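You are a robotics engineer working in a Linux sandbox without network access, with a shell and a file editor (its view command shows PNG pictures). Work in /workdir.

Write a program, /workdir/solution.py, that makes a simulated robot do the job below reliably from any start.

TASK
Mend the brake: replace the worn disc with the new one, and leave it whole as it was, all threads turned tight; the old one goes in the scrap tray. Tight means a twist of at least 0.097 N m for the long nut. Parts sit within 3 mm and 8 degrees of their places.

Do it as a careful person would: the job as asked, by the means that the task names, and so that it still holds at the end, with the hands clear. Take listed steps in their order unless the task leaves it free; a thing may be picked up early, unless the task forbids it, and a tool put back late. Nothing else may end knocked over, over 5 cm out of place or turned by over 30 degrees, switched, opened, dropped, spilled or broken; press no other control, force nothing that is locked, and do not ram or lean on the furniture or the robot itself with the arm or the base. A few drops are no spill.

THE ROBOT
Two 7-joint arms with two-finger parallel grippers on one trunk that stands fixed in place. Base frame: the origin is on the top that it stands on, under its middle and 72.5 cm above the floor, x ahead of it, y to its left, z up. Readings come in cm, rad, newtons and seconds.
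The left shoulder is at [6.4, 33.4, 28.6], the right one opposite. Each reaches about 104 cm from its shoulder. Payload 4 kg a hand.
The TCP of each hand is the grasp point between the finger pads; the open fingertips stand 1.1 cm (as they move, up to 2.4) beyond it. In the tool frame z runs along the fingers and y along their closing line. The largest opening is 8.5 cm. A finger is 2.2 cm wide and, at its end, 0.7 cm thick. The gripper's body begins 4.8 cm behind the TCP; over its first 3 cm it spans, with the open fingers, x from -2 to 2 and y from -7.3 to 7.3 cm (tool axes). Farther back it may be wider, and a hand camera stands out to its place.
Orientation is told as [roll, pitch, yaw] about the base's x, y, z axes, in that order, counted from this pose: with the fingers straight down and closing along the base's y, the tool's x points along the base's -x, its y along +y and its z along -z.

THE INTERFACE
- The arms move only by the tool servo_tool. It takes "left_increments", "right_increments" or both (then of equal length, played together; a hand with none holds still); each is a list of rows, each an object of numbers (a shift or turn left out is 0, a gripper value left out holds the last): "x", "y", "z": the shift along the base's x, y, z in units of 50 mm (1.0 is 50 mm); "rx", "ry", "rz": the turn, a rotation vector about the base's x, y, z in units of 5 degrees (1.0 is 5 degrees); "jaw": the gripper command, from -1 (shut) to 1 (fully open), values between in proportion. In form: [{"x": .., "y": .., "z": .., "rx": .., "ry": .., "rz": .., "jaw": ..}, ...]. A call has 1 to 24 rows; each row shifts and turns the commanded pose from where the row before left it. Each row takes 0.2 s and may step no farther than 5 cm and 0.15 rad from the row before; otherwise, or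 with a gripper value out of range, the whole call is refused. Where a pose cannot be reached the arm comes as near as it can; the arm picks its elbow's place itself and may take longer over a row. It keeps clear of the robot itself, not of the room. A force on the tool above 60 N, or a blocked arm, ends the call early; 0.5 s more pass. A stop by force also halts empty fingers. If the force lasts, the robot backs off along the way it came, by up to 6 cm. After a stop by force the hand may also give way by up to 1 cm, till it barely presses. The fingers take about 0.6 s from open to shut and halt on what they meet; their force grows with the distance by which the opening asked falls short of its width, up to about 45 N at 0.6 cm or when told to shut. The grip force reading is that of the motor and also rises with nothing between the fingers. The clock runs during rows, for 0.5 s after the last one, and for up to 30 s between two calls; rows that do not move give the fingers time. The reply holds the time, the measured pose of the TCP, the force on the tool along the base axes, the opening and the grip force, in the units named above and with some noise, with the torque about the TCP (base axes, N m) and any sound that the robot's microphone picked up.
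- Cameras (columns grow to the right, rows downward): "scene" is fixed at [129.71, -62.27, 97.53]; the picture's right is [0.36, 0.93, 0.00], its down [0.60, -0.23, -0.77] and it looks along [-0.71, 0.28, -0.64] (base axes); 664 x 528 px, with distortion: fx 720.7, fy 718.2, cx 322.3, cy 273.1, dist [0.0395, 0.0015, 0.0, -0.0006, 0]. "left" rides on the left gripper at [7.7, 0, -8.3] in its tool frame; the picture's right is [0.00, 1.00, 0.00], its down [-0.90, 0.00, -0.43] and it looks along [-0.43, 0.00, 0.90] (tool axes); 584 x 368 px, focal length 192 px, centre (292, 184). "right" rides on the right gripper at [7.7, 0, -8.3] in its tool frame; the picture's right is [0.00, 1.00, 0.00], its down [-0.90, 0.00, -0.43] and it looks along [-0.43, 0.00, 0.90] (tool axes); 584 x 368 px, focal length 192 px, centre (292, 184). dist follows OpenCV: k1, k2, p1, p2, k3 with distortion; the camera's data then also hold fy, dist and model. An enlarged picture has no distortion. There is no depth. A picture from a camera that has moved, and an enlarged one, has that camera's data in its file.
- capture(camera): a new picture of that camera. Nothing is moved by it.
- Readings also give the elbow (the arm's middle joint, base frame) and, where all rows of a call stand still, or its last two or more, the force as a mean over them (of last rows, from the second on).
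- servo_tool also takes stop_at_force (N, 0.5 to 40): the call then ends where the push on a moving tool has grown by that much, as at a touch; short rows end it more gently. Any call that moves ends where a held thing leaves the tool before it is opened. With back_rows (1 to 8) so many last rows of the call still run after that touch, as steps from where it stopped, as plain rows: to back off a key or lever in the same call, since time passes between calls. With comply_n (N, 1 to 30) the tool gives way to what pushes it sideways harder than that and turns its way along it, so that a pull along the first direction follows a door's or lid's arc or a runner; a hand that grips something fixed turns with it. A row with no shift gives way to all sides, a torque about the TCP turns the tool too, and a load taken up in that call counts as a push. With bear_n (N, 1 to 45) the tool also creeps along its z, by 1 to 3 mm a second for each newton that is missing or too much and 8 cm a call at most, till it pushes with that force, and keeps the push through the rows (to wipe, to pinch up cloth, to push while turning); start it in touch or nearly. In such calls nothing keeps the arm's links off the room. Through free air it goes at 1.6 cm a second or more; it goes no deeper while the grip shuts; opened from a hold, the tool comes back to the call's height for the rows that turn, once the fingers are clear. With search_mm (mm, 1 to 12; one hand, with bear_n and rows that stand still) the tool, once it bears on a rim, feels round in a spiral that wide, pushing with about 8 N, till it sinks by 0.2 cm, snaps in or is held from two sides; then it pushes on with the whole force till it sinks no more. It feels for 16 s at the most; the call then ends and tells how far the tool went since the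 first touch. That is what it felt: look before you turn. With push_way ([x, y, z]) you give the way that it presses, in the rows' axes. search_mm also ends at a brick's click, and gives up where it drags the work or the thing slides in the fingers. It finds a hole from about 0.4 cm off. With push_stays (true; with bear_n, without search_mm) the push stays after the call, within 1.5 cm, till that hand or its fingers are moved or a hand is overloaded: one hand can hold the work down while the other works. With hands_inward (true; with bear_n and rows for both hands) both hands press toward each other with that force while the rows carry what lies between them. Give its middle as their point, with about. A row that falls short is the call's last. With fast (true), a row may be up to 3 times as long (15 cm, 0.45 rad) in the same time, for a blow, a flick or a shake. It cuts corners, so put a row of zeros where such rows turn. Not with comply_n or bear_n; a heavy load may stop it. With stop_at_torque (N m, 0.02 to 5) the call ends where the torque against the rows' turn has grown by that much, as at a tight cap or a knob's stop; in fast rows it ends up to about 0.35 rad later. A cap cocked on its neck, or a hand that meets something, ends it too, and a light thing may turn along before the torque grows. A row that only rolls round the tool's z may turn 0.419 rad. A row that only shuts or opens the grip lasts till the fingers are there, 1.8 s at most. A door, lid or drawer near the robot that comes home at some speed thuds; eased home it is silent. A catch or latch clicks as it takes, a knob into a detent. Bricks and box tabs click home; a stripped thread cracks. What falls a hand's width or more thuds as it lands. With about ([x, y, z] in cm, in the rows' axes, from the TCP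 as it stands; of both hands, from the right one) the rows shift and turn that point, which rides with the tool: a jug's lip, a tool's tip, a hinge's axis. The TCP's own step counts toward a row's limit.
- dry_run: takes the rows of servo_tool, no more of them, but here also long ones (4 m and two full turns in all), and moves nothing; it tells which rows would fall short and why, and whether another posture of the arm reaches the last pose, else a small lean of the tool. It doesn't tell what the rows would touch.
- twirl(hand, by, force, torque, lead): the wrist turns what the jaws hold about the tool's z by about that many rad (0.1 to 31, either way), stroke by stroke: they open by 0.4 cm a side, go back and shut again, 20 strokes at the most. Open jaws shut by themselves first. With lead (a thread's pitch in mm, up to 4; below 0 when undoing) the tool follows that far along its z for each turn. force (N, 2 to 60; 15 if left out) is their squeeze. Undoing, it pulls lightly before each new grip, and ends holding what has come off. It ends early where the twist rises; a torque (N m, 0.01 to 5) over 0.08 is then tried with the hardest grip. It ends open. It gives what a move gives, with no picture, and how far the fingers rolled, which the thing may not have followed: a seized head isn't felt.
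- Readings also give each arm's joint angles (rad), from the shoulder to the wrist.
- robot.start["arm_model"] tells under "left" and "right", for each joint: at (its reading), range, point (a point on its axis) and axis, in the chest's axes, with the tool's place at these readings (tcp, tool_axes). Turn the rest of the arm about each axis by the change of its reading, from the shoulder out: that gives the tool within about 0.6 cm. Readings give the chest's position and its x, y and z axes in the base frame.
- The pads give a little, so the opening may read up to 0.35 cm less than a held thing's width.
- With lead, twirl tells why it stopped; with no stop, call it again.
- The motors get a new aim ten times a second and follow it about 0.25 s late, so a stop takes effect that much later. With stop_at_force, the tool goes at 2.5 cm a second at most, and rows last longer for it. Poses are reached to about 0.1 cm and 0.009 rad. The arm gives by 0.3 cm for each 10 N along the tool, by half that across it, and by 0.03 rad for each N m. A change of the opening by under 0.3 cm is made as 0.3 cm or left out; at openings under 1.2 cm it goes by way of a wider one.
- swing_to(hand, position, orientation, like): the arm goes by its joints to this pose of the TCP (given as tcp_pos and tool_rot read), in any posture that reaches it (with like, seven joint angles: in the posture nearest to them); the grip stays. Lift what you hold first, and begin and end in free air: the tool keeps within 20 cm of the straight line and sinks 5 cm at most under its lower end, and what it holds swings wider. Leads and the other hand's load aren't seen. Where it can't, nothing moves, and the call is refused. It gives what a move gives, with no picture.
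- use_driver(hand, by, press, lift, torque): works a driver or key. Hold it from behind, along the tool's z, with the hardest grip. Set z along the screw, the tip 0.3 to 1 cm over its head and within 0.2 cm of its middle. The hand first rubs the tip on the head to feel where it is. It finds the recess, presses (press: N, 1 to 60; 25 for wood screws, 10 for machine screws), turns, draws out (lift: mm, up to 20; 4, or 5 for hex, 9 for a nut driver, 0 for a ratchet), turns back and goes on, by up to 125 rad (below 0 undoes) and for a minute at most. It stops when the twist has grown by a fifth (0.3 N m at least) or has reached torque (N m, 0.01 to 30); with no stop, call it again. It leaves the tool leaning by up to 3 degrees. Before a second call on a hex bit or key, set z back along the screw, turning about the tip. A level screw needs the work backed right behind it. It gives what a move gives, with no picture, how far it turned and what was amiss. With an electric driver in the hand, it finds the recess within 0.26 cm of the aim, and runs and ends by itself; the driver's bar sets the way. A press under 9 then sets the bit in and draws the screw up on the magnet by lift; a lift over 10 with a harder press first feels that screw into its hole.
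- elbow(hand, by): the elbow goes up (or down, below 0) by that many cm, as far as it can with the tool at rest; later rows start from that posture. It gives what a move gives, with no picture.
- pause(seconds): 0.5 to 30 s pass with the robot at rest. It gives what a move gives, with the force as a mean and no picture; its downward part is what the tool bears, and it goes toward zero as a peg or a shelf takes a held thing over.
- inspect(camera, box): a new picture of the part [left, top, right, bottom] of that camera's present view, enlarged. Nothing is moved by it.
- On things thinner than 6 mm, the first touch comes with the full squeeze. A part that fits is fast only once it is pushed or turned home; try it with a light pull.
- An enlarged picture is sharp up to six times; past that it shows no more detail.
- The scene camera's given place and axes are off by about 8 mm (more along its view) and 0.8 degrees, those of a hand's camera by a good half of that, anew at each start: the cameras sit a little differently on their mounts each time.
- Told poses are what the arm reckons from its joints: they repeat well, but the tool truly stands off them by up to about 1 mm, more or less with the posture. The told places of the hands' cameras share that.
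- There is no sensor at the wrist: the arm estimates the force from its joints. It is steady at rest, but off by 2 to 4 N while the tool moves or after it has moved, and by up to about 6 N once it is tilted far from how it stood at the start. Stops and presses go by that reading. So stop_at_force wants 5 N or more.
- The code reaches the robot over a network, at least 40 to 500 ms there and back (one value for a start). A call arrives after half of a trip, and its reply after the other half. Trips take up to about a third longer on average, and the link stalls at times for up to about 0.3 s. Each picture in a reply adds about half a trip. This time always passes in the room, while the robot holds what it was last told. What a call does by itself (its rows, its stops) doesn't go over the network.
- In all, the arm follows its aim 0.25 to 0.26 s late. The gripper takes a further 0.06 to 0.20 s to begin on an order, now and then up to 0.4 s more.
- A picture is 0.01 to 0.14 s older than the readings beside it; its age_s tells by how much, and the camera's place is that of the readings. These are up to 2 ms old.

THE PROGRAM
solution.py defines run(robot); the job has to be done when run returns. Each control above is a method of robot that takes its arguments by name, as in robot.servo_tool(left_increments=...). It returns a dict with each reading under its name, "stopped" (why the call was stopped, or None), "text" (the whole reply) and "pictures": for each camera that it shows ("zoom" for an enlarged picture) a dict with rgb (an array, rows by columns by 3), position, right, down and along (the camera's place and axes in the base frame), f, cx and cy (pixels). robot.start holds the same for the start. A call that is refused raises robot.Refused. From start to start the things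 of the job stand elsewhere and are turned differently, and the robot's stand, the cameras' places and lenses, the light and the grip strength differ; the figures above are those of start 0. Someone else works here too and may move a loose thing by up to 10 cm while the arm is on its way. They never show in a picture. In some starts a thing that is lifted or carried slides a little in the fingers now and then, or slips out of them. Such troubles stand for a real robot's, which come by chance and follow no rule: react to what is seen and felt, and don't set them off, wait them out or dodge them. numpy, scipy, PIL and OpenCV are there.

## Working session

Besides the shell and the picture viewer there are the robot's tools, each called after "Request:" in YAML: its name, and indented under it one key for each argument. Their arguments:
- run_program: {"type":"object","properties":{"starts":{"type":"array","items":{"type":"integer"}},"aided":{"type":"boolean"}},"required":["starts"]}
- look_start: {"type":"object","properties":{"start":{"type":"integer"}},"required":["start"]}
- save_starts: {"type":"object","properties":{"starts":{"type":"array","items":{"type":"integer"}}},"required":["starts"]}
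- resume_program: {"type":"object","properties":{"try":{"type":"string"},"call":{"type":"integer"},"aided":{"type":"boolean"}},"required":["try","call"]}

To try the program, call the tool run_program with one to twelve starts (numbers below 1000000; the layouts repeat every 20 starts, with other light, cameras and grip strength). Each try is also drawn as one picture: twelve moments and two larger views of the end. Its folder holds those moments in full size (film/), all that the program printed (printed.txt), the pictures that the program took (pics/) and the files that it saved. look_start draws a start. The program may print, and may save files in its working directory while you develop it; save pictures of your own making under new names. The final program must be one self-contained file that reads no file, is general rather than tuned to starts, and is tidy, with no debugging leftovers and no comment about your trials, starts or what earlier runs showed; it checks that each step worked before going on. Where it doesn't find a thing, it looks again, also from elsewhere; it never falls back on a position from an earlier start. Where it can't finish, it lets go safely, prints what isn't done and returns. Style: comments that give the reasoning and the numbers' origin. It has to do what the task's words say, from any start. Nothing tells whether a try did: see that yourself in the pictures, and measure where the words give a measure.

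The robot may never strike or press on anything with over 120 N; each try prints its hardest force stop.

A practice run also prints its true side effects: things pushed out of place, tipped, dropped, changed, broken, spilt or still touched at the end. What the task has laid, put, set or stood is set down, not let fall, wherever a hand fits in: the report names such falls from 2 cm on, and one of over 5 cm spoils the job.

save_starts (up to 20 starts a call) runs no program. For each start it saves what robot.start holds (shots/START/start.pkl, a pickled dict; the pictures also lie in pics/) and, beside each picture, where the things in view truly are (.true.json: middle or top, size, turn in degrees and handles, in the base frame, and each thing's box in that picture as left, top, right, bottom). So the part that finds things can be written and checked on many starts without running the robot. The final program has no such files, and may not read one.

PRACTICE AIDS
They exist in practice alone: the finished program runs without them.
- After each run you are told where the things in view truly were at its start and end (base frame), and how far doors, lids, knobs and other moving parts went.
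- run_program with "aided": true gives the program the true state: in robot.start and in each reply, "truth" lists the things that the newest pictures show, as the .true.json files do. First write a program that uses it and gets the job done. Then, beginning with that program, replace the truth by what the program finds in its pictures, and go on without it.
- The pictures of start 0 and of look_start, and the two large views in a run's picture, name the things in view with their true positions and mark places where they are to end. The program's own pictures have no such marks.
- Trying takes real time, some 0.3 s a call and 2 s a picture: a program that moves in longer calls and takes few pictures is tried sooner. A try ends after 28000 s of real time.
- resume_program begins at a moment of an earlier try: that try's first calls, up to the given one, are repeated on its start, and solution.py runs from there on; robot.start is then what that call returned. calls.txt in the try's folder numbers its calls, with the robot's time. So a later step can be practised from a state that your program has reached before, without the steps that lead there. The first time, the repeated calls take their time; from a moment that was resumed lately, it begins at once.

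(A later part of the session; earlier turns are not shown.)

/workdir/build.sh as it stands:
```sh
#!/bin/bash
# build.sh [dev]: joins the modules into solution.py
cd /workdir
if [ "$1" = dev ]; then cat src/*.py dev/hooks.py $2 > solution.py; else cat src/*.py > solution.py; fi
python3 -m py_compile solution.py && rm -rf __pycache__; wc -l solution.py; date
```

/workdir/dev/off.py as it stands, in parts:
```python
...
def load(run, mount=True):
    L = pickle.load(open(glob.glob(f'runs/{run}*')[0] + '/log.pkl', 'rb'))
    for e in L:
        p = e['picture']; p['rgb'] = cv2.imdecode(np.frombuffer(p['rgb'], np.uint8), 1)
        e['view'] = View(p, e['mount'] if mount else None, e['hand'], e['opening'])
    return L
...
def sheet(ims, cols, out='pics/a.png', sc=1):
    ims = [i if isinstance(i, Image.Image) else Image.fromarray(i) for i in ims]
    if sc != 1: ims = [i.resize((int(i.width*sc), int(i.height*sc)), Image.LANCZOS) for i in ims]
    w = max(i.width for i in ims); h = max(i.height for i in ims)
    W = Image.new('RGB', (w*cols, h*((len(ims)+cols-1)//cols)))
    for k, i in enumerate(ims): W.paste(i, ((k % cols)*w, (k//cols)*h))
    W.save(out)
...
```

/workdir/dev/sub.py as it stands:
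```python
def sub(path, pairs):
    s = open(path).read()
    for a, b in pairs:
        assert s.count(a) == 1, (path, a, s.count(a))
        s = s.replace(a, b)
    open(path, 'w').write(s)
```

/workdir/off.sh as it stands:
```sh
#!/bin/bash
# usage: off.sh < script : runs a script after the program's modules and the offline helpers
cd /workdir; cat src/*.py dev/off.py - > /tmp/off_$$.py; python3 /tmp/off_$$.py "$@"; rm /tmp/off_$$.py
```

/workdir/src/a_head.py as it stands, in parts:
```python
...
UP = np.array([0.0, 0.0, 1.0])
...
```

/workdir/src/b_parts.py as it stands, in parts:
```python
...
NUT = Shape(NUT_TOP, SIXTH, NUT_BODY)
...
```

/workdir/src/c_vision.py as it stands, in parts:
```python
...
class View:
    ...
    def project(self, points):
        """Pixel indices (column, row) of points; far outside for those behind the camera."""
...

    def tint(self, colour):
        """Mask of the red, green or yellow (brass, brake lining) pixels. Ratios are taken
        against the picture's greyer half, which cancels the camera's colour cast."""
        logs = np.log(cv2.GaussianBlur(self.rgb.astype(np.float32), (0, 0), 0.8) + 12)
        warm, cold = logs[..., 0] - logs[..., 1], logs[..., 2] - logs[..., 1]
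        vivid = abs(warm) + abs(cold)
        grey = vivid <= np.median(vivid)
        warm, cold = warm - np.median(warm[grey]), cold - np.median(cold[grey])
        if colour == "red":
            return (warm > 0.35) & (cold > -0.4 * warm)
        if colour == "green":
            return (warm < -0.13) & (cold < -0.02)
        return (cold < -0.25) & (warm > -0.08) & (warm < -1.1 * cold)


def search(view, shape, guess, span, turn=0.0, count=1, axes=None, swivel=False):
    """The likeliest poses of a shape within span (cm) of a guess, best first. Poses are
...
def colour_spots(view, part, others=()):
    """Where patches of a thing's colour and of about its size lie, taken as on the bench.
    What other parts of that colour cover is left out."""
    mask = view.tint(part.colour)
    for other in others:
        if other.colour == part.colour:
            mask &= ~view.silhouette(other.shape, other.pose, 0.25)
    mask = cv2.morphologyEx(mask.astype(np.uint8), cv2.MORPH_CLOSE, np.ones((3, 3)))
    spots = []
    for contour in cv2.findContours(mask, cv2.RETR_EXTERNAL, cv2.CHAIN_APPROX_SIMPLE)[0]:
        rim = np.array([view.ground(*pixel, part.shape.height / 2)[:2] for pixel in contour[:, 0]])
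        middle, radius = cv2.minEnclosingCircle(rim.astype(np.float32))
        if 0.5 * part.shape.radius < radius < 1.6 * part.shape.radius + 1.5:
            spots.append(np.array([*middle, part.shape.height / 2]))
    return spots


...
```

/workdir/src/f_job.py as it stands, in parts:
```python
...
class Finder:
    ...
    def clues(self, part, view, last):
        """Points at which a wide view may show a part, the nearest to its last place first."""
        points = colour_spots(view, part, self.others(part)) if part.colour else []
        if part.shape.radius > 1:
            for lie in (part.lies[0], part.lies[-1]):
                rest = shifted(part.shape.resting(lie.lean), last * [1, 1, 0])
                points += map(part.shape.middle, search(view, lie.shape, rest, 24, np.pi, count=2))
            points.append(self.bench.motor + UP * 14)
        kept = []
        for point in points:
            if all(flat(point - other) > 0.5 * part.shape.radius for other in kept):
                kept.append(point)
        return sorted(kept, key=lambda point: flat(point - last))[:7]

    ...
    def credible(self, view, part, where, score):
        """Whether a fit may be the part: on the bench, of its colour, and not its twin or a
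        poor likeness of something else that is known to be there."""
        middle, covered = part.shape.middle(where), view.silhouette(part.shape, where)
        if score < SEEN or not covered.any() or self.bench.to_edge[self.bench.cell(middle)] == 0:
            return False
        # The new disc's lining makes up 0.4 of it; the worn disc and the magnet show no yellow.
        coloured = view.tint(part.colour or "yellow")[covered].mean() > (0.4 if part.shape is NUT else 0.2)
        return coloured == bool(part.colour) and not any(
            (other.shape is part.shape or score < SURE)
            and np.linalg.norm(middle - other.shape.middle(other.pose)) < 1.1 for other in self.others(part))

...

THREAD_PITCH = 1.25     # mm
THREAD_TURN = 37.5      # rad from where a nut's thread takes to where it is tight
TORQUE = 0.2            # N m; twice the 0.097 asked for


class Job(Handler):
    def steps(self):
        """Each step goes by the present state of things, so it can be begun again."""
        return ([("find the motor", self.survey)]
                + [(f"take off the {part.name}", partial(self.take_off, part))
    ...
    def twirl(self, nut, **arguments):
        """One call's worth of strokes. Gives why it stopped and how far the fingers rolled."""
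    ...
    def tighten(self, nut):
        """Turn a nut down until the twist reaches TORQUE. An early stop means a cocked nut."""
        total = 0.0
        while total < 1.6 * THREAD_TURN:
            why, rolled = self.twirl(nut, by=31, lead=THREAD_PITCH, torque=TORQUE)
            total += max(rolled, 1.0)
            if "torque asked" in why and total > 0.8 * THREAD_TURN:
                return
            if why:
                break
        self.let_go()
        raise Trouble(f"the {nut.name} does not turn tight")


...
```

```bash
cd /workdir && sed -n 540,600p runs/025_start103/log.txt | cut -c1-240; grep -n "long nut 2" runs/025_start103/log.txt | cut -c1-200 | head -40
```

```text
  #298 1413s twirl<unscrew<take_off n0 {'by': -31,'lead': -1.25} p[45.0,-13.05,17.15] r[0.006,-0.005,1.129] F[0.5,0.8,-0.4] o2.12 q[-0.2,0.8,-1.2,1.7,0.8,1.2,3.1]  ['fingers rolled: -16.057', 'strokes: 6']
  #299 1480s twirl<unscrew<take_off n0 {'by': -31,'lead': -1.25} p[45.0,-13.06,17.36] r[0.002,0.0,1.129] F[-0.5,1.8,1.2] o2.12 q[-0.2,0.8,-1.3,1.7,0.8,1.2,3.1]  ['fingers rolled: -12.566', 'strokes: 5']
  #300 1529s twirl<unscrew<take_off n0 {'by': -31,'lead': -1.25} p[44.98,-13.03,17.98] r[-0.003,-0.007,1.119] F[-0.7,2.7,-1.1] o1.28 q[-0.3,0.8,-1.3,1.7,0.9,1.3,3.0] it has come off its thread and is still held ['fingers rolled: -9.425', 's
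  #301 1531s rise<lift<take_off n5  p[44.97,-13.02,19.57] r[-0.003,-0.007,1.119] F[-0.6,1.7,-0.2] o1.28 q[-0.3,0.9,-1.4,1.7,0.9,1.4,3.0]  
   look 92 check_grasp [('nut', (45.0, -13.0, 17.1), -176.0, 180)]
 check_grasp long nut 1 0.75/0.76 fit [-0.02,-0.06,-3.32]@[179.1,0.4,2.1] was [-0.03,-0.0,-3.38]@[-179.9,-0.1,0.1] 
 best_goal() -> [28.18,-14.09,0.0]@[30.1,0.0,0.0] 
  #303 1539s travel<_chaos_travel<bring n24  p[32.94,-8.72,11.79] r[0.002,-0.005,-1.435] F[0.4,2.0,1.3] o1.28 q[0.3,0.5,-0.7,2.0,0.5,0.7,0.5]  
  #304 1542s travel<_chaos_travel<bring n12  p[28.19,-14.07,7.76] r[0.005,-0.002,-2.615] F[-1.0,0.0,0.6] o1.28 q[0.5,0.4,-0.3,2.3,0.3,0.4,-0.4]  
   look 93 check_grasp [('nut', (28.2, -14.1, 5.3), -30.0, 179)]
 check_grasp long nut 1 0.80/0.84 fit [0.17,-0.06,-3.82]@[179.9,0.0,-0.0] was [-0.03,0.0,-3.38]@[-179.9,-0.1,0.1] CHANGED [0.04,-0.06,-3.64]@[-179.9,0.2,0.1]
  #306 1543s go<set_down<park n1  p[28.23,-14.2,7.27] r[0.005,-0.002,-2.615] F[-0.8,0.6,-0.3] o1.28 q[0.5,0.4,-0.3,2.3,0.3,0.4,-0.5]  
  #307 1547s lower<set_down<park n18 {'stop_at_force': 6.0} p[28.25,-14.12,3.41] r[0.002,0.005,-2.614] F[0.8,0.2,0.3] o1.28 q[0.6,0.5,-0.2,2.4,0.3,0.3,-0.5] stopped in row 13 (right hand): the force on the tool changed by as much as was ask
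  #308 1548s lower<set_down<park n8 {'stop_at_force': 6.0} p[28.26,-14.11,3.41] r[0.002,0.005,-2.614] F[0.8,0.4,0.1] o1.28 q[0.6,0.5,-0.2,2.4,0.3,0.3,-0.5] stopped in row 3 (right hand): the force on the tool changed by as much as was asked
  #309 1549s jaw<let_go<set_down n1  p[28.25,-14.11,3.4] r[0.0,0.005,-2.614] F[0.8,0.5,-0.3] o2.45 q[0.6,0.5,-0.2,2.4,0.3,0.3,-0.5]  
  #310 1551s go<let_go<set_down n6  p[28.27,-14.19,8.45] r[0.002,0.007,-2.614] F[0.5,1.3,0.4] o2.45 q[0.5,0.4,-0.3,2.3,0.2,0.5,-0.4]  
 set_down() -> True 
   look 94 look [('nut', (28.3, -14.1, 1.0), -30.0, 180)]
     locate ([28.37,-14.04,0.0]@[32.3,0.0,0.0],0.80)
 park() -> True 
 take_off(long nut 1) -> None 
 best_hold(long nut 1) -> ([28.37,-14.04,0.0]@[32.3,0.0,0.0],.,[0.0,0.0,3.25]@[180.0,0.0,0.0]) 
  #312 1554s travel<_chaos_travel<approach n2  p[28.36,-14.06,8.25] r[0.003,-0.002,-2.587] F[0.3,0.2,0.7] o2.45 q[0.5,0.4,-0.3,2.3,0.3,0.5,-0.4]  
   look 95 look 
     locate ([28.33,-14.05,0.0]@[29.8,0.0,0.0],0.74)
  #314 1556s go<approach<pick n1  p[28.34,-14.12,6.19] r[0.003,-0.007,-2.625] F[0.2,1.6,0.5] o2.45 q[0.5,0.5,-0.2,2.3,0.3,0.4,-0.5]  
  #315 1558s lower<approach<pick n8 {'stop_at_force': 6.0} p[28.32,-14.09,3.26] r[0.003,-0.005,-2.625] F[-0.5,0.9,1.2] o2.45 q[0.6,0.6,-0.2,2.3,0.3,0.3,-0.5]  
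  #316 1560s jaw<pick<take n1  p[28.33,-14.08,3.27] r[0.003,-0.005,-2.625] F[-0.5,0.9,1.1] o1.28 q[0.6,0.6,-0.2,2.3,0.3,0.3,-0.5]  
 pick(long nut 1) -> True 
  #317 1562s rise<lift<take n5  p[28.37,-14.05,4.77] r[0.003,-0.005,-2.625] F[-0.6,0.7,0.6] o1.28 q[0.6,0.5,-0.2,2.3,0.3,0.3,-0.5]  
   look 96 check_grasp [('nut', (28.3, -14.1, 2.5), -30.0, 180)]
 check_grasp long nut 1 0.81/0.83 fit [0.21,-0.06,-3.64]@[-179.6,0.1,0.1] was [-0.03,-0.0,-3.27]@[-179.8,-0.3,0.2] 
 best_goal() -> [45.05,-12.98,13.35]@[0.3,0.0,0.0] 
  #319 1566s travel<_chaos_travel<bring n15  p[45.06,-13.04,21.05] r[0.005,-0.007,3.136] F[0.3,1.2,0.3] o1.28 q[0.4,0.4,-0.2,1.7,0.1,1.1,-0.5]  
   look 97 check_grasp [('nut', (44.9, -13.0, 18.7), -60.0, 179)]
 check_grasp long nut 1 0.68/0.75 fit [-0.05,-0.09,-3.23]@[179.7,1.4,2.6] was [-0.03,0.0,-3.27]@[-179.8,-0.3,0.2] 
 best_goal() -> [45.05,-12.98,13.35]@[0.3,0.0,0.0] 
  #321 1568s go<seat<put_on n1  p[45.1,-13.02,18.9] r[0.005,-0.007,3.138] F[0.0,1.6,0.1] o1.28 q[0.4,0.4,-0.2,1.7,0.1,1.0,-0.5]  
  #322 1571s lower<seat<put_on n9 {'stop_at_force': 6.0} p[45.09,-12.98,17.49] r[0.005,-0.007,3.138] F[-0.4,1.3,0.2] o1.28 q[0.4,0.5,-0.2,1.7,0.1,1.0,-0.6] stopped in row 9 (right hand): the force on the tool changed by as much as was asked
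  #323 1573s lower<seat<put_on n5 {'stop_at_force': 6.0} p[45.09,-12.98,17.49] r[0.005,-0.007,3.138] F[-0.3,1.3,-0.1] o1.28 q[0.4,0.5,-0.2,1.7,0.1,1.0,-0.6] stopped in row 4 (right hand): the force on the tool changed by as much as was aske
  #324 1636s twirl<tighten<put_on n0 {'by': 31,'lead': 1.25,'torque': 0.2} p[45.0,-13.0,17.15] r[0.009,0.005,-0.176] F[0.9,1.3,0.9] o2.12 q[1.2,0.7,1.3,1.8,-0.8,1.2,-3.1]  ['fingers rolled: 15.882', 'strokes: 6']
  #325 1708s twirl<tighten<put_on n0 {'by': 31,'lead': 1.25,'torque': 0.2} p[45.06,-13.03,16.88] r[0.012,-0.007,-0.187] F[-1.2,2.6,1.7] o2.12 q[1.2,0.7,1.3,1.8,-0.8,1.2,-3.1]  ['fingers rolled: 15.708', 'strokes: 6']
  #326 1747s twirl<tighten<put_on n0 {'by': 31,'lead': 1.25,'torque': 0.2} p[45.07,-13.01,16.74] r[0.004,-0.016,0.419] F[0.2,1.3,0.7] o2.09 q[1.2,0.6,1.1,1.8,-0.6,1.1,-2.6] the twist at the wrist rose to the torque asked for ['fingers rolle
  #327 1749s jaw<let_go<put_on n1  p[45.07,-13.01,16.74] r[0.004,-0.016,0.419] F[0.2,1.3,0.7] o2.36 q[1.2,0.6,1.1,1.8,-0.6,1.1,-2.6]  
  #328 1751s go<let_go<put_on n6  p[44.97,-13.02,21.77] r[0.004,-0.016,0.419] F[0.8,1.0,0.8] o2.36 q[1.2,0.6,1.1,1.7,-0.6,1.2,-2.6]  
   look 98 look [('nut', (45.0, -13.0, 14.3), -75.0, 180)]
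     locate ([45.05,-12.96,13.35]@[-15.6,0.0,0.0],0.87)
 put_on(long nut 1) -> None 
STEP 10 fit the long nut 2
 take_off(long nut 2) -> None 
 best_hold(long nut 2) -> None 
 pick(long nut 2) -> False 
 best_hold(long nut 2) -> None 
 pick(long nut 2) -> False 
 best_hold(long nut 2) -> ([31.45,-8.39,0.63]@[139.7,0.0,90.0],.,[0.0,1.85,1.32]@[0.0,90.0,-90.0]) 
  #330 1758s travel<_chaos_travel<approach n24  p[33.83,-8.9,10.27] r[0.003,0.002,-2.843] F[0.7,0.9,1.2] o2.68 q[0.9,0.4,0.2,2.1,-0.2,0.6,-0.2]  
  #331 1760s travel<_chaos_travel<approach n6  p[32.31,-7.41,7.54] r[-0.001,-0.002,-2.276] F[0.8,1.3,1.2] o2.68 q[0.8,0.5,0.1,2.1,-0.1,0.5,0.2]  
   look 99 look 
     locate ([31.73,-8.75,0.63]@[143.1,0.0,90.0],0.47)
 TROUBLE in pick the long nut 2 is not where it was
 TROUBLE in shift the long nut 2 is not where it was
95:STEP 3 take off the long nut 2
96: best_hold(long nut 2) -> ([40.77,-20.39,13.35]@[2.4,0.0,0.0],.,[0.0,0.0,3.25]@[180.0,0.0,0.0]) 
103: pick(long nut 2) -> True 
109: check_grasp long nut 2 0.86/0.86 fit [0.02,-0.07,-3.05]@[-179.9,0.0,0.1] was [-0.02,-0.0,-3.2]@[-179.9,0.1,0.2] 
114: check_grasp long nut 2 0.89/0.89 fit [-0.03,-0.04,-2.98]@[-179.9,-0.2,0.2] was [-0.02,0.0,-3.2]@[-179.9,0.1,0.2] 
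124: take_off(long nut 2) -> None 
317: identify(long nut 2) -> False [ 8.2 32.3  1. ] None mounted False
319: identify(long nut 2) -> False [ 4.8 32.   1. ] None mounted False
324: identify(long nut 2) -> True [32.1 -7.9  1. ] [32.23,-8.03,0.0]@[-29.4,0.0,0.0] mounted False
325: hunt(long nut 2) -> None [32.23,-8.03,0.0]@[-29.4,0.0,0.0]
431: identify(long nut 2) -> False [ 8.4 32.3  1. ] None mounted False
433: identify(long nut 2) -> False [ 4.9 31.9  1. ] None mounted False
435: identify(long nut 2) -> False [-69.9 -23.8   1. ] None mounted False
442: identify(long nut 2) -> False [49.  41.7  1. ] None mounted False
445: identify(long nut 2) -> False [43.9 45.4  1. ] None mounted False
448: identify(long nut 2) -> False [50.4 48.4  1. ] None mounted False
458: identify(long nut 2) -> True [32.5 -8.6  1. ] [31.45,-8.39,0.63]@[139.7,0.0,90.0] mounted False
459: hunt(long nut 2) -> None [31.45,-8.39,0.63]@[139.7,0.0,90.0]
588:STEP 10 fit the long nut 2
589: take_off(long nut 2) -> None 
590: best_hold(long nut 2) -> None 
591: pick(long nut 2) -> False 
592: best_hold(long nut 2) -> None 
593: pick(long nut 2) -> False 
594: best_hold(long nut 2) -> ([31.45,-8.39,0.63]@[139.7,0.0,90.0],.,[0.0,1.85,1.32]@[0.0,90.0,-90.0]) 
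599: TROUBLE in pick the long nut 2 is not where it was
600: TROUBLE in shift the long nut 2 is not where it was
601: TROUBLE in put_on the long nut 2 is not where it was
609: identify(long nut 2) -> True [32.2 -8.   1. ] [32.26,-8.06,0.0]@[-29.5,0.0,0.0] mounted False
610: hunt(long nut 2) -> None [32.26,-8.06,0.0]@[-29.5,0.0,0.0]
612: take_off(long nut 2) -> None 
613: best_hold(long nut 2) -> ([32.26,-8.06,0.0]@[-29.5,0.0,0.0],.,[0.0,0.0,3.25]@[-120.0,0.0,0.0]) 
621: pick(long nut 2) -> True 
624: check_grasp long nut 2 0.86/0.86 fit [-0.06,-0.06,-3.16]@[120.0,-0.2,-0.4] was [-0.06,0.0,-3.17]@[120.0,0.0,-0.3] 
628: check_grasp long nut 2 0.94/0.94 fit [-0.03,-0.09,-3.13]@[120.0,-0.2,-0.4] was [-0.06,0.0,-3.17]@[120.0,0.0,-0.3] 
641: put_on(long nut 2) -> None 
```

```bash
cd /workdir && sed -n 405,462p runs/025_start103/log.txt | cut -c1-220
```

```text
 pick(long nut 1) -> True 
  #224 1012s rise<lift<take n5  p[32.19,-3.22,4.84] r[-0.007,-0.002,1.562] F[-1.5,-0.9,0.5] o1.28 q[0.9,0.6,0.0,2.0,0.0,0.5,-2.4]  
   look 64 check_grasp [('nut', (32.2, -3.3, 2.5), -151.0, 179)]
 check_grasp long nut 1 0.80/0.87 fit [0.26,-0.1,-3.73]@[179.8,0.4,-0.1] was [-0.02,-0.0,-3.31]@[-179.9,0.0,-0.4] 
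 best_goal() -> [45.05,-12.98,13.35]@[0.3,0.0,0.0] 
  #226 1018s travel<_chaos_travel<bring n23  p[42.6,-10.47,20.67] r[-0.014,0.005,2.814] F[-0.6,1.5,0.2] o0.0 q[0.3,0.4,-0.4,1.7,0.2,1.0,-1.0] stopped in row 18 (right hand): the held thing left the tool; the commanded po
 TROUBLE in put_on the long nut 1 slipped out of the fingers
STATE recover 226
  #227 1021s travel<_chaos_travel<withdraw n11  p[45.16,-18.1,37.98] r[-0.002,0.003,-2.775] F[-0.8,0.5,0.0] o0.0 q[0.0,0.3,-0.5,1.3,0.1,1.6,-0.1]  
 withdraw() -> None 
  #228 1024s travel<_chaos_travel<viewpoints n9  p[42.56,-10.42,27.95] r[0.0,0.0,-2.59] F[0.8,0.2,0.7] o8.51 q[0.2,0.4,-0.5,1.6,0.2,1.3,-0.2]  
   look 65 look [('nut', (41.7, -9.6, 1.8), -87.0, 180)]
   look 66 look 
     locate_ credible [41.57,-9.62,0.0]@[-26.0,0.0,0.0] 0.70 True
  #231 1027s travel<_chaos_travel<viewpoints n1  p[41.55,-9.62,27.99] r[0.0,0.0,-2.559] F[1.6,0.1,1.1] o8.51 q[0.2,0.4,-0.5,1.6,0.2,1.3,-0.2]  
  #232 1030s travel<_chaos_travel<viewpoints n12  p[41.49,-9.63,28.05] r[0.0,0.005,-1.26] F[-1.0,1.0,0.4] o8.51 q[-0.0,0.4,-0.9,1.6,0.3,1.3,1.0]  
   look 67 look 
     locate ([41.78,-9.72,0.0]@[-27.4,0.0,0.0],0.76)
     locate_ credible [41.73,-9.54,0.73]@[-26.9,0.2,0.1] 0.75 True
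     locate_ credible [41.73,-9.54,0.73]@[-26.9,0.2,0.1] 0.75 True
 take_bearings(long nut 1) -> None [41.73,-9.54,0.73]@[-26.9,0.2,0.1]
 identify(long nut 1) -> True [41.2 -9.8  1. ] [41.73,-9.54,0.73]@[-26.9,0.2,0.1] mounted False
 hunt(long nut 1) -> None [41.73,-9.54,0.73]@[-26.9,0.2,0.1]
  #234 1034s travel<_chaos_travel<viewpoints n13  p[32.18,-8.0,28.01] r[0.0,0.003,-2.377] F[1.0,-0.1,0.4] o8.51 q[0.2,0.2,-0.7,1.8,0.1,1.2,-0.1]  
   look 68 look 
   look 69 look 
 identify(long nut 2) -> False [ 8.4 32.3  1. ] None mounted False
   look 70 look 
 identify(long nut 2) -> False [ 4.9 31.9  1. ] None mounted False
   look 71 look 
 identify(long nut 2) -> False [-69.9 -23.8   1. ] None mounted False
  #239 1045s travel<_chaos_travel<viewpoints n12  p[32.23,-8.05,28.01] r[0.002,-0.002,-1.077] F[0.1,1.2,0.0] o8.51 q[0.0,0.3,-0.9,1.7,0.2,1.2,1.0]  
   look 72 look 
  #241 1051s travel<_chaos_travel<viewpoints n22  p[32.18,-8.05,27.98] r[-0.002,-0.002,2.603] F[-2.2,1.3,0.5] o8.51 q[0.4,0.2,-0.4,1.8,0.1,1.2,-1.4]  
   look 73 look 
   look 74 look 
     locate_ credible [48.01,36.96,2.76]@[-173.9,-0.1,34.0] 0.54 False
 identify(long nut 2) -> False [49.  41.7  1. ] None mounted False
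   look 75 look 
     locate_ credible [44.34,51.06,-1.42]@[145.8,3.1,-177.1] 0.60 False
 identify(long nut 2) -> False [43.9 45.4  1. ] None mounted False
   look 76 look 
     locate_ credible [51.16,52.42,-0.22]@[142.2,-2.7,166.5] 0.68 False
 identify(long nut 2) -> False [50.4 48.4  1. ] None mounted False
  #246 1064s travel<_chaos_travel<viewpoints n24  p[49.31,-33.15,28.04] r[-0.002,0.005,-2.145] F[0.0,0.8,-0.1] o8.51 q[-0.3,0.4,-0.4,1.5,0.2,1.3,0.9]  
  #247 1066s travel<_chaos_travel<viewpoints n4  p[52.26,-36.75,27.95] r[-0.003,0.004,-1.925] F[-0.5,0.8,0.3] o8.51 q[-0.4,0.4,-0.5,1.4,0.2,1.3,1.1]  
   look 77 look 
   look 78 look 
     locate_ credible [32.3,-8.17,0.0]@[-32.3,0.0,0.0] 0.77 True
     locate_ credible [31.45,-8.39,0.63]@[139.7,0.0,90.0] 0.82 True
     locate_ credible [38.86,-14.76,11.13]@[144.9,0.0,90.0] 0.65 True
     locate_ credible [42.2,-15.08,14.43]@[-41.5,0.0,90.0] 0.70 True
     locate_ credible [43.19,-15.93,15.88]@[-41.0,0.0,90.0] 0.68 True
 identify(long nut 2) -> True [32.5 -8.6  1. ] [31.45,-8.39,0.63]@[139.7,0.0,90.0] mounted False
 hunt(long nut 2) -> None [31.45,-8.39,0.63]@[139.7,0.0,90.0]
  #250 1082s travel<_chaos_travel<viewpoints n17  p[52.15,-2.94,27.98] r[0.0,-0.002,-2.564] F[0.0,1.2,1.4] o8.51 q[0.4,0.6,-0.4,1.1,0.2,1.5,-0.1]  
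   look 79 look 
   look 80 look 
```

```bash
cd /workdir && ./off.sh <<'E'
L=load('025_start103'); ims=[]
for k in (68,72,73,77):
    v=L[k]['view']; im=v.rgb.copy(); m=v.tint('yellow'); 
    im2=im.copy(); im2[m]=(255,0,255)
    a=Image.fromarray(im); d=ImageDraw.Draw(a); u,w=v.project(np.array([32.2,-8,1.0])); d.ellipse([u-12,w-12,u+12,w+12],outline=(255,0,0))
    ims+= [a, im2]
sheet(ims,2)
E
```

```text
(no output)
```

View /workdir/pics/a.png

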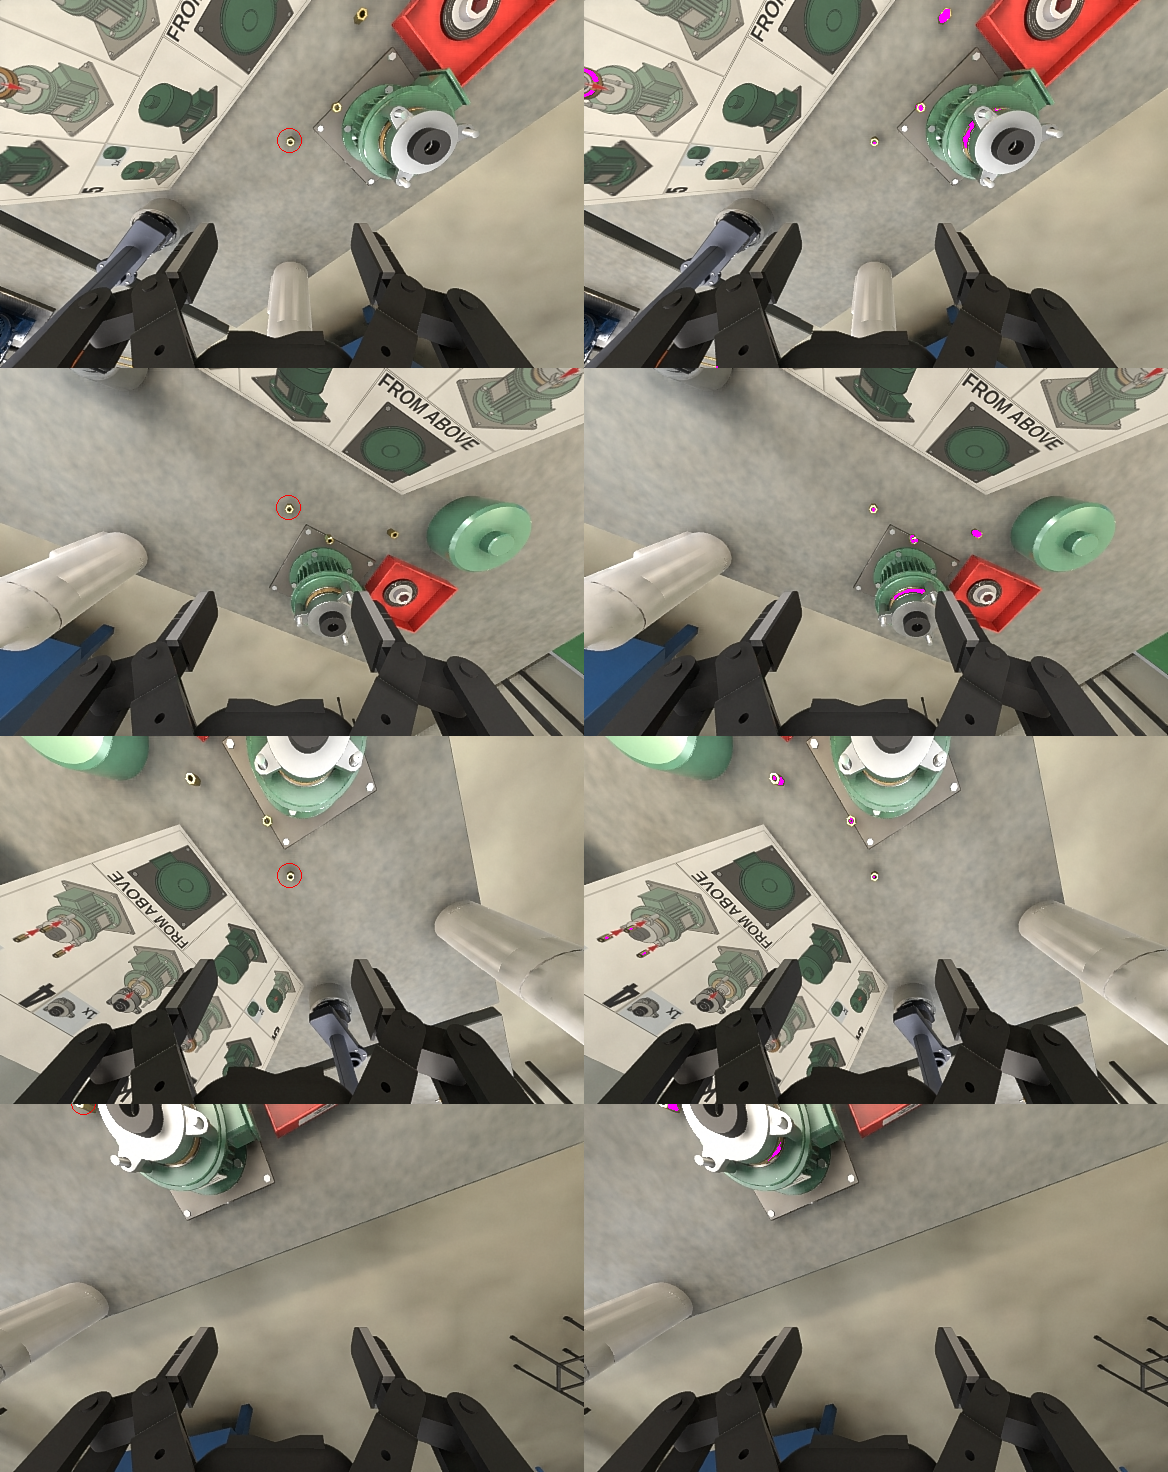

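```bash
cd /workdir && cat > solution.py <<'E'
import numpy as np
def run(robot):
    def nuts(r):
        return [(t['centre'], t['yaw']) for t in r.get('truth') or [] if t['name']=='long nut' and t['centre'][2]>12]
    r = robot.capture(camera='right'); print([t for t in r['truth'] if t['name']=='long nut'])
    r = robot.pause(seconds=1); print('open', r['right_torque'], r['right_tool_rot'])
    r = robot.servo_tool(right_increments=[{"jaw":-1},{},{},{}])
    print('shut', r['right_torque'], r['right_opening'], r['right_grip_force'])
    for way,n in ((-1,14),(1,40)):
        for k in range(n):
            r = robot.servo_tool(right_increments=[{"rz":0.2*way},{},{},{},{}])
            p = robot.capture(camera='right') if k%2 else {}
            print(way, k, r['right_torque'], round(np.degrees(r['right_tool_rot'][2]),1), r['right_opening'], nuts(p), r['stopped'])
E
head -c 600 runs/025_start102/calls.txt; sed -n 170,173p runs/025_start102/calls.txt | cut -c1-200
```

```text
1 8.0 s swing_to
2 8.8 s servo_tool
3 17.4 s swing_to
4 17.5 s inspect
5 21.4 s servo_tool
6 21.5 s capture
7 23.5 s servo_tool
8 23.6 s inspect
9 27.5 s servo_tool
10 27.6 s inspect
11 31.6 s servo_tool
12 31.6 s inspect
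13 34.6 s servo_tool
14 34.7 s capture
15 40.4 s servo_tool
16 40.4 s inspect
17 41.3 s servo_tool
18 43.5 s servo_tool
19 45.2 s servo_tool
20 48.4 s servo_tool
21 48.4 s inspect
22 52.2 s servo_tool
23 52.3 s inspect
24 53.2 s servo_tool
25 57.0 s servo_tool
26 58.2 s servo_tool
27 59.2 s servo_tool
28 60.9 s servo_tool
29 61.0 s inspect
30 64.3 s servo_tool
31 64.4 s inspe170 977.2 s twirl
171 1017.2 s twirl
172 1018.5 s servo_tool
173 1020.3 s servo_tool
```

Request:
resume_program:
  try: "025_start102"
  call: 171
  aided: true

```text
start 102: the program ran to its end; ended at 1109 s after 84 calls; force stops 0; side effects: bk nut0 is still touched; picture: runs/026_start102/film.png
truly, at the start (base frame, cm): new disc middle [29.6, -9.5, 1.1], turned 143.0 degrees; brake hood middle [45.0, -18.0, 14.0], turned 0.0 degrees; scrap tray top [73.2, -24.2, 0.4], turned -11.0 degrees; leaflet middle [34.3, 11.9, 13.3], turned 12.0 degrees
truly, at the end (base frame, cm): new disc middle [45.0, -18.0, 11.6], turned 122.0 degrees; brake magnet middle [45.0, -17.0, 13.3], turned 1.0 degrees; long nut middle [45.0, -13.0, 14.4], turned -141.0 degrees; long nut middle [59.9, -19.2, 1.0], turned -179.0 degrees; long nut middle [59.9, -27.2, 1.0], turned -180.0 degrees; brake hood middle [62.8, -5.2, 4.3], turned 15.0 degrees; worn disc middle [73.2, -24.2, 1.5], turned -26.0 degrees; scrap tray top [73.2, -24.2, 0.4], turned -11.0 degrees; leaflet middle [34.3, 11.9, 13.3], turned 12.0 degrees; scrap tray middle [73.2, -24.2, 1.8], turned -11.0 degrees

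-1 10 [-0.15, -0.01, -0.14] 1.5 1.44 [] None
-1 11 [-0.09, 0.03, -0.17] 0.4 1.44 [([45.0, -13.0, 14.3], 165.0)] None
-1 12 [-0.03, 0.17, -0.17] -0.7 1.44 [] None
-1 13 [0.05, 0.16, -0.19] -1.6 1.44 [([45.0, -13.0, 14.3], 165.0)] None
1 0 [0.12, 0.29, -0.3] -0.7 1.44 [] None
1 1 [-0.04, 0.19, -0.3] 0.2 1.44 [([45.0, -13.0, 14.3], 168.0)] None
1 2 [0.01, 0.16, -0.2] 1.4 1.44 [] None
1 3 [0.13, 0.29, -0.24] 2.4 1.44 [([45.0, -13.0, 14.3], 170.0)] None
1 4 [0.14, 0.3, -0.19] 3.3 1.44 [] None
1 5 [-0.04, 0.14, -0.15] 4.3 1.44 [([45.0, -13.0, 14.4], 172.0)] None
1 6 [0.04, 0.14, -0.25] 5.2 1.44 [] None
1 7 [0.22, 0.1, -0.29] 6.5 1.44 [([45.0, -13.0, 14.4], 175.0)] None
1 8 [0.19, 0.09, -0.32] 7.4 1.44 [] None
1 9 [0.16, 0.2, -0.31] 8.4 1.4 [([45.0, -13.0, 14.4], 177.0)] None
1 10 [0.18, 0.19, -0.29] 9.3 1.4 [] None
1 11 [0.15, 0.18, -0.33] 10.5 1.4 [([45.0, -13.0, 14.4], 180.0)] None
1 12 [0.17, 0.06, -0.32] 11.5 1.4 [] None
1 13 [0.09, -0.02, -0.34] 12.4 1.4 [([45.0, -13.0, 14.4], -178.0)] None
1 14 [0.02, -0.06, -0.31] 13.4 1.32 [] None
1 15 [0.01, 0.1, -0.29] 14.4 1.32 [([45.0, -13.0, 14.4], -165.0)] None
1 16 [-0.05, 0.07, -0.3] 15.4 1.32 [] None
1 17 [-0.1, -0.01, -0.29] 16.4 1.32 [([45.0, -13.0, 14.4], -163.0)] None
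1 18 [-0.06, 0.08, -0.24] 17.4 1.32 [] None
1 19 [-0.11, 0.15, -0.22] 18.4 1.32 [([45.0, -13.0, 14.4], -161.0)] None
1 20 [-0.13, 0.19, -0.18] 19.4 1.32 [] None
1 21 [0.06, 0.15, -0.08] 20.4 1.32 [([45.0, -13.0, 14.4], -159.0)] None
1 22 [0.08, 0.17, -0.1] 21.4 1.32 [] None
1 23 [0.11, 0.12, -0.09] 22.7 1.32 [([45.0, -13.0, 14.4], -156.0)] None
1 24 [0.18, 0.11, -0.11] 23.5 1.32 [] None
1 25 [0.16, 0.14, -0.11] 24.5 1.32 [([45.0, -13.0, 14.4], -155.0)] None
1 26 [0.06, 0.02, -0.17] 25.5 1.32 [] None
1 27 [0.2, 0.06, -0.17] 26.5 1.32 [([45.0, -13.0, 14.4], -153.0)] None
1 28 [0.28, 0.01, -0.19] 27.5 1.32 [] None
1 29 [0.23, 0.09, -0.11] 28.5 1.32 [([45.0, -13.0, 14.4], -151.0)] None
1 30 [0.19, 0.13, -0.1] 29.5 1.32 [] None
1 31 [0.23, 0.19, -0.08] 30.3 1.32 [([45.0, -13.0, 14.4], -149.0)] None
1 32 [0.27, 0.21, -0.06] 31.4 1.32 [] None
1 33 [0.17, 0.15, -0.05] 32.3 1.32 [([45.0, -13.0, 14.4], -147.0)] None
1 34 [0.1, 0.32, -0.02] 33.6 1.32 [] None
1 35 [-0.07, 0.35, -0.08] 34.5 1.32 [([45.0, -13.0, 14.4], -145.0)] None
1 36 [-0.17, 0.23, 0.0] 35.6 1.32 [] None
1 37 [-0.13, 0.25, -0.06] 36.4 1.32 [([45.0, -13.0, 14.4], -143.0)] None
1 38 [-0.06, 0.31, 0.0] 37.4 1.32 [] None
1 39 [-0.01, 0.22, 0.0] 38.4 1.32 [([45.0, -13.0, 14.4], -141.0)] None
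```

```bash
cd /workdir && head -20 runs/026_start102/printed.txt | cut -c1-600; grep -h "look.*nut" runs/025_start102/log.txt | sed -n 1,3p
```

```text
[{'name': 'long nut', 'centre': [45.0, -13.0, 14.3], 'size': [1.5, 1.3, 2.0], 'yaw': 165.0, 'tilt': 0, 'foot_top_z': [13.3, 15.3]}]
open [-0.14, 0.0, -0.14] [0.003, 0.005, 0.216]
shut [-0.11, 0.05, -0.22] 1.48 31.1
-1 0 [-0.07, 0.1, -0.11] 11.5 1.48 [] None
-1 1 [-0.07, 0.14, -0.12] 10.5 1.48 [([45.0, -13.0, 14.3], 165.0)] None
-1 2 [0.15, 0.18, -0.22] 9.6 1.48 [] None
-1 3 [0.06, 0.11, -0.2] 8.6 1.48 [([45.0, -13.0, 14.3], 165.0)] None
-1 4 [0.11, 0.15, -0.28] 7.6 1.48 [] None
-1 5 [-0.15, 0.06, -0.13] 6.3 1.48 [([45.0, -13.0, 14.3], 165.0)] None
-1 6 [0.0, 0.14, -0.23] 5.5 1.48 [] None
-1 7 [-0.14, 0.04, -0.13] 4.5 1.48 [([45.0, -13.0, 14.3], 165.0)] None
-1 8 [-0.08, 0.04, -0.23] 3.4 1.48 [] None
-1 9 [0.0, 0.08, -0.24] 2.3 1.44 [([45.0, -13.0, 14.3], 165.0)] None
-1 10 [-0.15, -0.01, -0.14] 1.5 1.44 [] None
-1 11 [-0.09, 0.03, -0.17] 0.4 1.44 [([45.0, -13.0, 14.3], 165.0)] None
-1 12 [-0.03, 0.17, -0.17] -0.7 1.44 [] None
-1 13 [0.05, 0.16, -0.19] -1.6 1.44 [([45.0, -13.0, 14.3], 165.0)] None
1 0 [0.12, 0.29, -0.3] -0.7 1.44 [] None
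1 1 [-0.04, 0.19, -0.3] 0.2 1.44 [([45.0, -13.0, 14.3], 168.0)] None
1 2 [0.01, 0.16, -0.2] 1.4 1.44 [] None
   look 10 uncover [('magnet', (45.0, -17.0, 13.3), 0.0, 0), ('nut', (45.0, -13.0, 14.4), 0.0, 0), ('nut', (40.7, -20.5, 14.4), 0.0, 0), ('nut', (49.3, -20.5, 14.4), 0.0, 0), ('disc', (45.0, -18.0, 11.6), 0.0, 0)]
   look 12 check_grasp [('nut', (45.0, -13.0, 17.1), 60.0, 1)]
   look 13 check_grasp [('nut', (48.8, -4.1, 5.2), -149.0, 1)]
```

```bash
cd /workdir && cat > solution.py <<'E'
import numpy as np
def run(robot):
    def nut():
        r = robot.capture(camera='right')
        return [(t['centre'], t['yaw']) for t in r.get('truth') or [] if t['name']=='long nut' and t['centre'][2]>12][0], np.degrees(r['right_tool_rot'][2])
    def align():
        (c, yaw), hand = nut()
        d = (yaw - hand + 30) % 60 - 30
        robot.servo_tool(right_increments=[{"rz": d/5/6}]*6)
        return c, yaw
    def tw(**k):
        a = align()
        r = robot.twirl(hand='right', **k)
        print(k, a, '->', nut(), r['stopped'], [l for l in r['text'].split('\n') if 'rolled' in l or 'strokes' in l])
    for t in (0.1, 0.12, 0.15, 0.2, 0.3):
        tw(by=2, lead=1.25, torque=t)
    # loosen by 40 degrees, then tighten by steps of torque
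    align(); robot.servo_tool(right_increments=[{"jaw":-1},{},{},{}]+[{"rz":0.8}]*12+[{},{"jaw":-0.5},{},{}])
    for t in (0.03, 0.05, 0.075, 0.1, 0.12, 0.15, 0.2):
        tw(by=2, lead=1.25, torque=t)
E
```

```text
(no output)
```

Request:
resume_program:
  try: "025_start102"
  call: 171
  aided: true

```text
start 102: the program crashed; ended at 1017 s after 1 calls; force stops 0; side effects: none; picture: runs/027_start102/film.png
truly, at the start (base frame, cm): new disc middle [29.6, -9.5, 1.1], turned 143.0 degrees; brake hood middle [45.0, -18.0, 14.0], turned 0.0 degrees; scrap tray top [73.2, -24.2, 0.4], turned -11.0 degrees; leaflet middle [34.3, 11.9, 13.3], turned 12.0 degrees
truly, at the end (base frame, cm): new disc middle [45.0, -18.0, 11.6], turned 122.0 degrees; brake magnet middle [45.0, -17.0, 13.3], turned 1.0 degrees; long nut middle [45.0, -13.0, 14.3], turned 165.0 degrees; long nut middle [59.9, -19.2, 1.0], turned -179.0 degrees; long nut middle [59.9, -27.2, 1.0], turned -180.0 degrees; brake hood middle [62.8, -5.2, 4.3], turned 15.0 degrees; worn disc middle [73.2, -24.2, 1.5], turned -26.0 degrees; scrap tray top [73.2, -24.2, 0.4], turned -11.0 degrees; leaflet middle [34.3, 11.9, 13.3], turned 12.0 degrees; scrap tray middle [73.2, -24.2, 1.8], turned -11.0 degrees
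Traceback (most recent call last):
  File "solution.py", line 16, in run
    tw(by=2, lead=1.25, torque=t)
    ~~^^^^^^^^^^^^^^^^^^^^^^^^^^^
  File "solution.py", line 12, in tw
    a = align()
  File "solution.py", line 7, in align
    (c, yaw), hand = nut()
                     ~~~^^
  File "solution.py", line 5, in nut
    return [(t['centre'], t['yaw']) for t in r.get('truth') or [] if t['name']=='long nut' and t['centre'][2]>12][0], np.degrees(r['right_tool_rot'][2])
                                                                                                                                 ~^^^^^^^^^^^^^^^^^^
KeyError: 'right_tool_rot'
```

```bash
cd /workdir && sed -i "s/np.degrees(r\['right_tool_rot'\]\[2\])$/np.degrees(robot.pause(seconds=0.5)['right_tool_rot'][2])/" solution.py && grep -n pause solution.py
```

```text
5:        return [(t['centre'], t['yaw']) for t in r.get('truth') or [] if t['name']=='long nut' and t['centre'][2]>12][0], np.degrees(robot.pause(seconds=0.5)['right_tool_rot'][2])
```

Request:
resume_program:
  try: "025_start102"
  call: 171
  aided: true

```text
start 102: the program ran to its end; ended at 1216 s after 76 calls; force stops 0; side effects: none; picture: runs/028_start102/film.png
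truly, at the start (base frame, cm): new disc middle [29.6, -9.5, 1.1], turned 143.0 degrees; brake hood middle [45.0, -18.0, 14.0], turned 0.0 degrees; scrap tray top [73.2, -24.2, 0.4], turned -11.0 degrees; leaflet middle [34.3, 11.9, 13.3], turned 12.0 degrees
truly, at the end (base frame, cm): new disc middle [45.0, -18.0, 11.6], turned 122.0 degrees; brake magnet middle [45.0, -17.0, 13.3], turned 1.0 degrees; long nut middle [45.0, -13.0, 14.3], turned 158.0 degrees; long nut middle [59.9, -19.2, 1.0], turned -179.0 degrees; long nut middle [59.9, -27.2, 1.0], turned -180.0 degrees; brake hood middle [62.8, -5.2, 4.3], turned 15.0 degrees; worn disc middle [73.2, -24.2, 1.5], turned -26.0 degrees; scrap tray top [73.2, -24.2, 0.4], turned -11.0 degrees; leaflet middle [34.3, 11.9, 13.3], turned 12.0 degrees; scrap tray middle [73.2, -24.2, 1.8], turned -11.0 degrees
s: 2']
{'by': 2, 'lead': 1.25, 'torque': 0.12} ([45.0, -13.0, 14.3], 164.0) -> (([45.0, -13.0, 14.3], 161.0), np.float64(101.1270508405903)) the twist at the wrist rose to the torque asked for ['fingers rolled: 0.035', 'strokes: 2']
{'by': 2, 'lead': 1.25, 'torque': 0.15} ([45.0, -13.0, 14.3], 161.0) -> (([45.0, -13.0, 14.3], 158.0), np.float64(97.68930406980536)) the twist at the wrist rose to the torque asked for ['fingers rolled: 0.035', 'strokes: 2']
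{'by': 2, 'lead': 1.25, 'torque': 0.2} ([45.0, -13.0, 14.3], 158.0) -> (([45.0, -13.0, 14.3], 157.0), np.float64(94.99640243269049)) the twist at the wrist rose to the torque asked for ['fingers rolled: 0.035', 'strokes: 2']
{'by': 2, 'lead': 1.25, 'torque': 0.3} ([45.0, -13.0, 14.3], 157.0) -> (([45.0, -13.0, 14.3], 157.0), np.float64(92.87645859070645)) the twist at the wrist rose to the torque asked for ['fingers rolled: 0.017', 'strokes: 2']
{'by': 2, 'lead': 1.25, 'torque': 0.03} ([45.0, -13.0, 14.4], -157.0) -> (([45.0, -13.0, 14.4], -177.0), np.float64(123.41510907117932)) the twist at the wrist rose to the torque asked for ['fingers rolled: 0.209', 'strokes: 2']
{'by': 2, 'lead': 1.25, 'torque': 0.05} ([45.0, -13.0, 14.4], -177.0) -> (([45.0, -13.0, 14.4], -179.0), np.float64(122.09730614237841)) the twist at the wrist rose to the torque asked for ['fingers rolled: 0.035', 'strokes: 2']
{'by': 2, 'lead': 1.25, 'torque': 0.075} ([45.0, -13.0, 14.4], -179.0) -> (([45.0, -13.0, 14.4], 176.0), np.float64(116.48231975009635)) the twist at the wrist rose to the torque asked for ['fingers rolled: 0.035', 'strokes: 2']
{'by': 2, 'lead': 1.25, 'torque': 0.1} ([45.0, -13.0, 14.4], 176.0) -> (([45.0, -13.0, 14.3], 171.0), np.float64(111.38299537343204)) the twist at the wrist rose to the torque asked for ['fingers rolled: 0.035', 'strokes: 2']
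{'by': 2, 'lead': 1.25, 'torque': 0.12} ([45.0, -13.0, 14.3], 171.0) -> (([45.0, -13.0, 14.3], 166.0), np.float64(106.39826255579388)) the twist at the wrist rose to the torque asked for ['fingers rolled: 0.035', 'strokes: 2']
{'by': 2, 'lead': 1.25, 'torque': 0.15} ([45.0, -13.0, 14.3], 166.0) -> (([45.0, -13.0, 14.3], 162.0), np.float64(102.3875579898781)) the twist at the wrist rose to the torque asked for ['fingers rolled: 0.035', 'strokes: 2']
{'by': 2, 'lead': 1.25, 'torque': 0.2} ([45.0, -13.0, 14.3], 162.0) -> (([45.0, -13.0, 14.3], 158.0), np.float64(97.91848718785769)) the twist at the wrist rose to the torque asked for ['fingers rolled: 0.035', 'strokes: 2']
```

```bash
cd /workdir && PYTHONDONTWRITEBYTECODE=1 PYTHONPATH=dev python3 - <<'E'
from sub import sub
sub('src/f_job.py', [
("""THREAD_PITCH = 1.25     # mm
THREAD_TURN = 37.5      # rad from where a nut's thread takes to where it is tight
TORQUE = 0.2            # N m; twice the 0.097 asked for
""", """THREAD_PITCH = 1.25     # mm
THREAD_TURN = 37.5      # rad from where a nut's thread takes to where it is tight
TIGHT = 0.097           # N m, as the task asks


def number_after(words, text):
    match = re.search(words + r" *(-?[\\d.]*\\d)", text)
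    return float(match.group(1)) if match else 0.0
"""),
("""        rolled = re.search(r"fingers rolled: *(-?[\\d.]+)", reply["text"])
        return reply["stopped"] or "", abs(float(rolled.group(1))) if rolled else 0.0
""", """        return reply["stopped"] or "", abs(number_after("fingers rolled:", reply["text"]))
"""),
("""        \"\"\"Turn a nut down until the twist reaches TORQUE. An early stop means a cocked nut.\"\"\"
""", """        \"\"\"Turn a nut down to twice the twist asked for. A weak grip slips round the hexagon
        before that, and a third over it is then enough. An early stop means a cocked nut.\"\"\"
"""),
("""lead=THREAD_PITCH, torque=TORQUE)
            total += max(rolled, 1.0)
            if "torque asked" in why and total > 0.8 * THREAD_TURN:
""", """lead=THREAD_PITCH, torque=round(2 * TIGHT, 1))
            total += max(rolled, 1.0)
            tight = "torque asked" in why or number_after("slip, at about", why) > 1.33 * TIGHT
            if tight and total > 0.8 * THREAD_TURN:
"""),
("""        if part.shape.radius > 1:
            for lie in (part.lies[0], part.lies[-1]):
""", """        if part.shape is NUT:           # from right above, glare may leave it little colour
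            points.append(last * [1, 1, 0] + UP * NUT.height / 2)
        else:
            for lie in (part.lies[0], part.lies[-1]):
"""),
("""        coloured = view.tint(part.colour or "yellow")[covered].mean() > (0.4 if part.shape is NUT else 0.2)
""", """        coloured = (view.tint(part.colour or "yellow")[covered].sum()
                    > (0.4 if part.shape is NUT else 0.2) * (~view.glare()[covered]).sum())
"""),
])
sub('src/c_vision.py', [
("""    def tint(self, colour):
""", """    def glare(self):
        \"\"\"Mask of the pixels that are too bright to show a colour.\"\"\"
        return self.rgb.max(2) > 245

    def tint(self, colour):
"""),
("if 0.5 * part.shape.radius < radius <", "if 0.5 * part.shape.radius - 0.15 < radius <"),
])
E
./build.sh dev; cat dev/ident_set.py | head -40
```

```text
2225 solution.py
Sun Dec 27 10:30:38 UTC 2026
import re
out=[]
for d in sorted(glob.glob('runs/02[134]_start*')):
    if not glob.glob(d+'/log.pkl'): continue
    L=pickle.load(open(d+'/log.pkl','rb')); first=None; last=None; known={}
    for l in open(d+'/log.txt'):
        m=re.match(r'   look (\d+)',l)
        if m: last=int(m.group(1))
        if 'locate_resting' in l and first is None: first=last
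        m=re.match(r' identify\((.*?)\) -> (\w+) \[(.*?)\]',l)
        if m and first is not None:
            e=L[first]
            if e['truth'] is not None:
                out.append(dict(run=d[5:],look=first,name=m.group(1),said=m.group(2)=='True',e=e))
            first=None
        if 'TROUBLE in identify' in l: first=None
pickle.dump(out,open('dev/ident.pkl','wb'))
import collections
print(collections.Counter((o['name'][:8],o['said']) for o in out))
```

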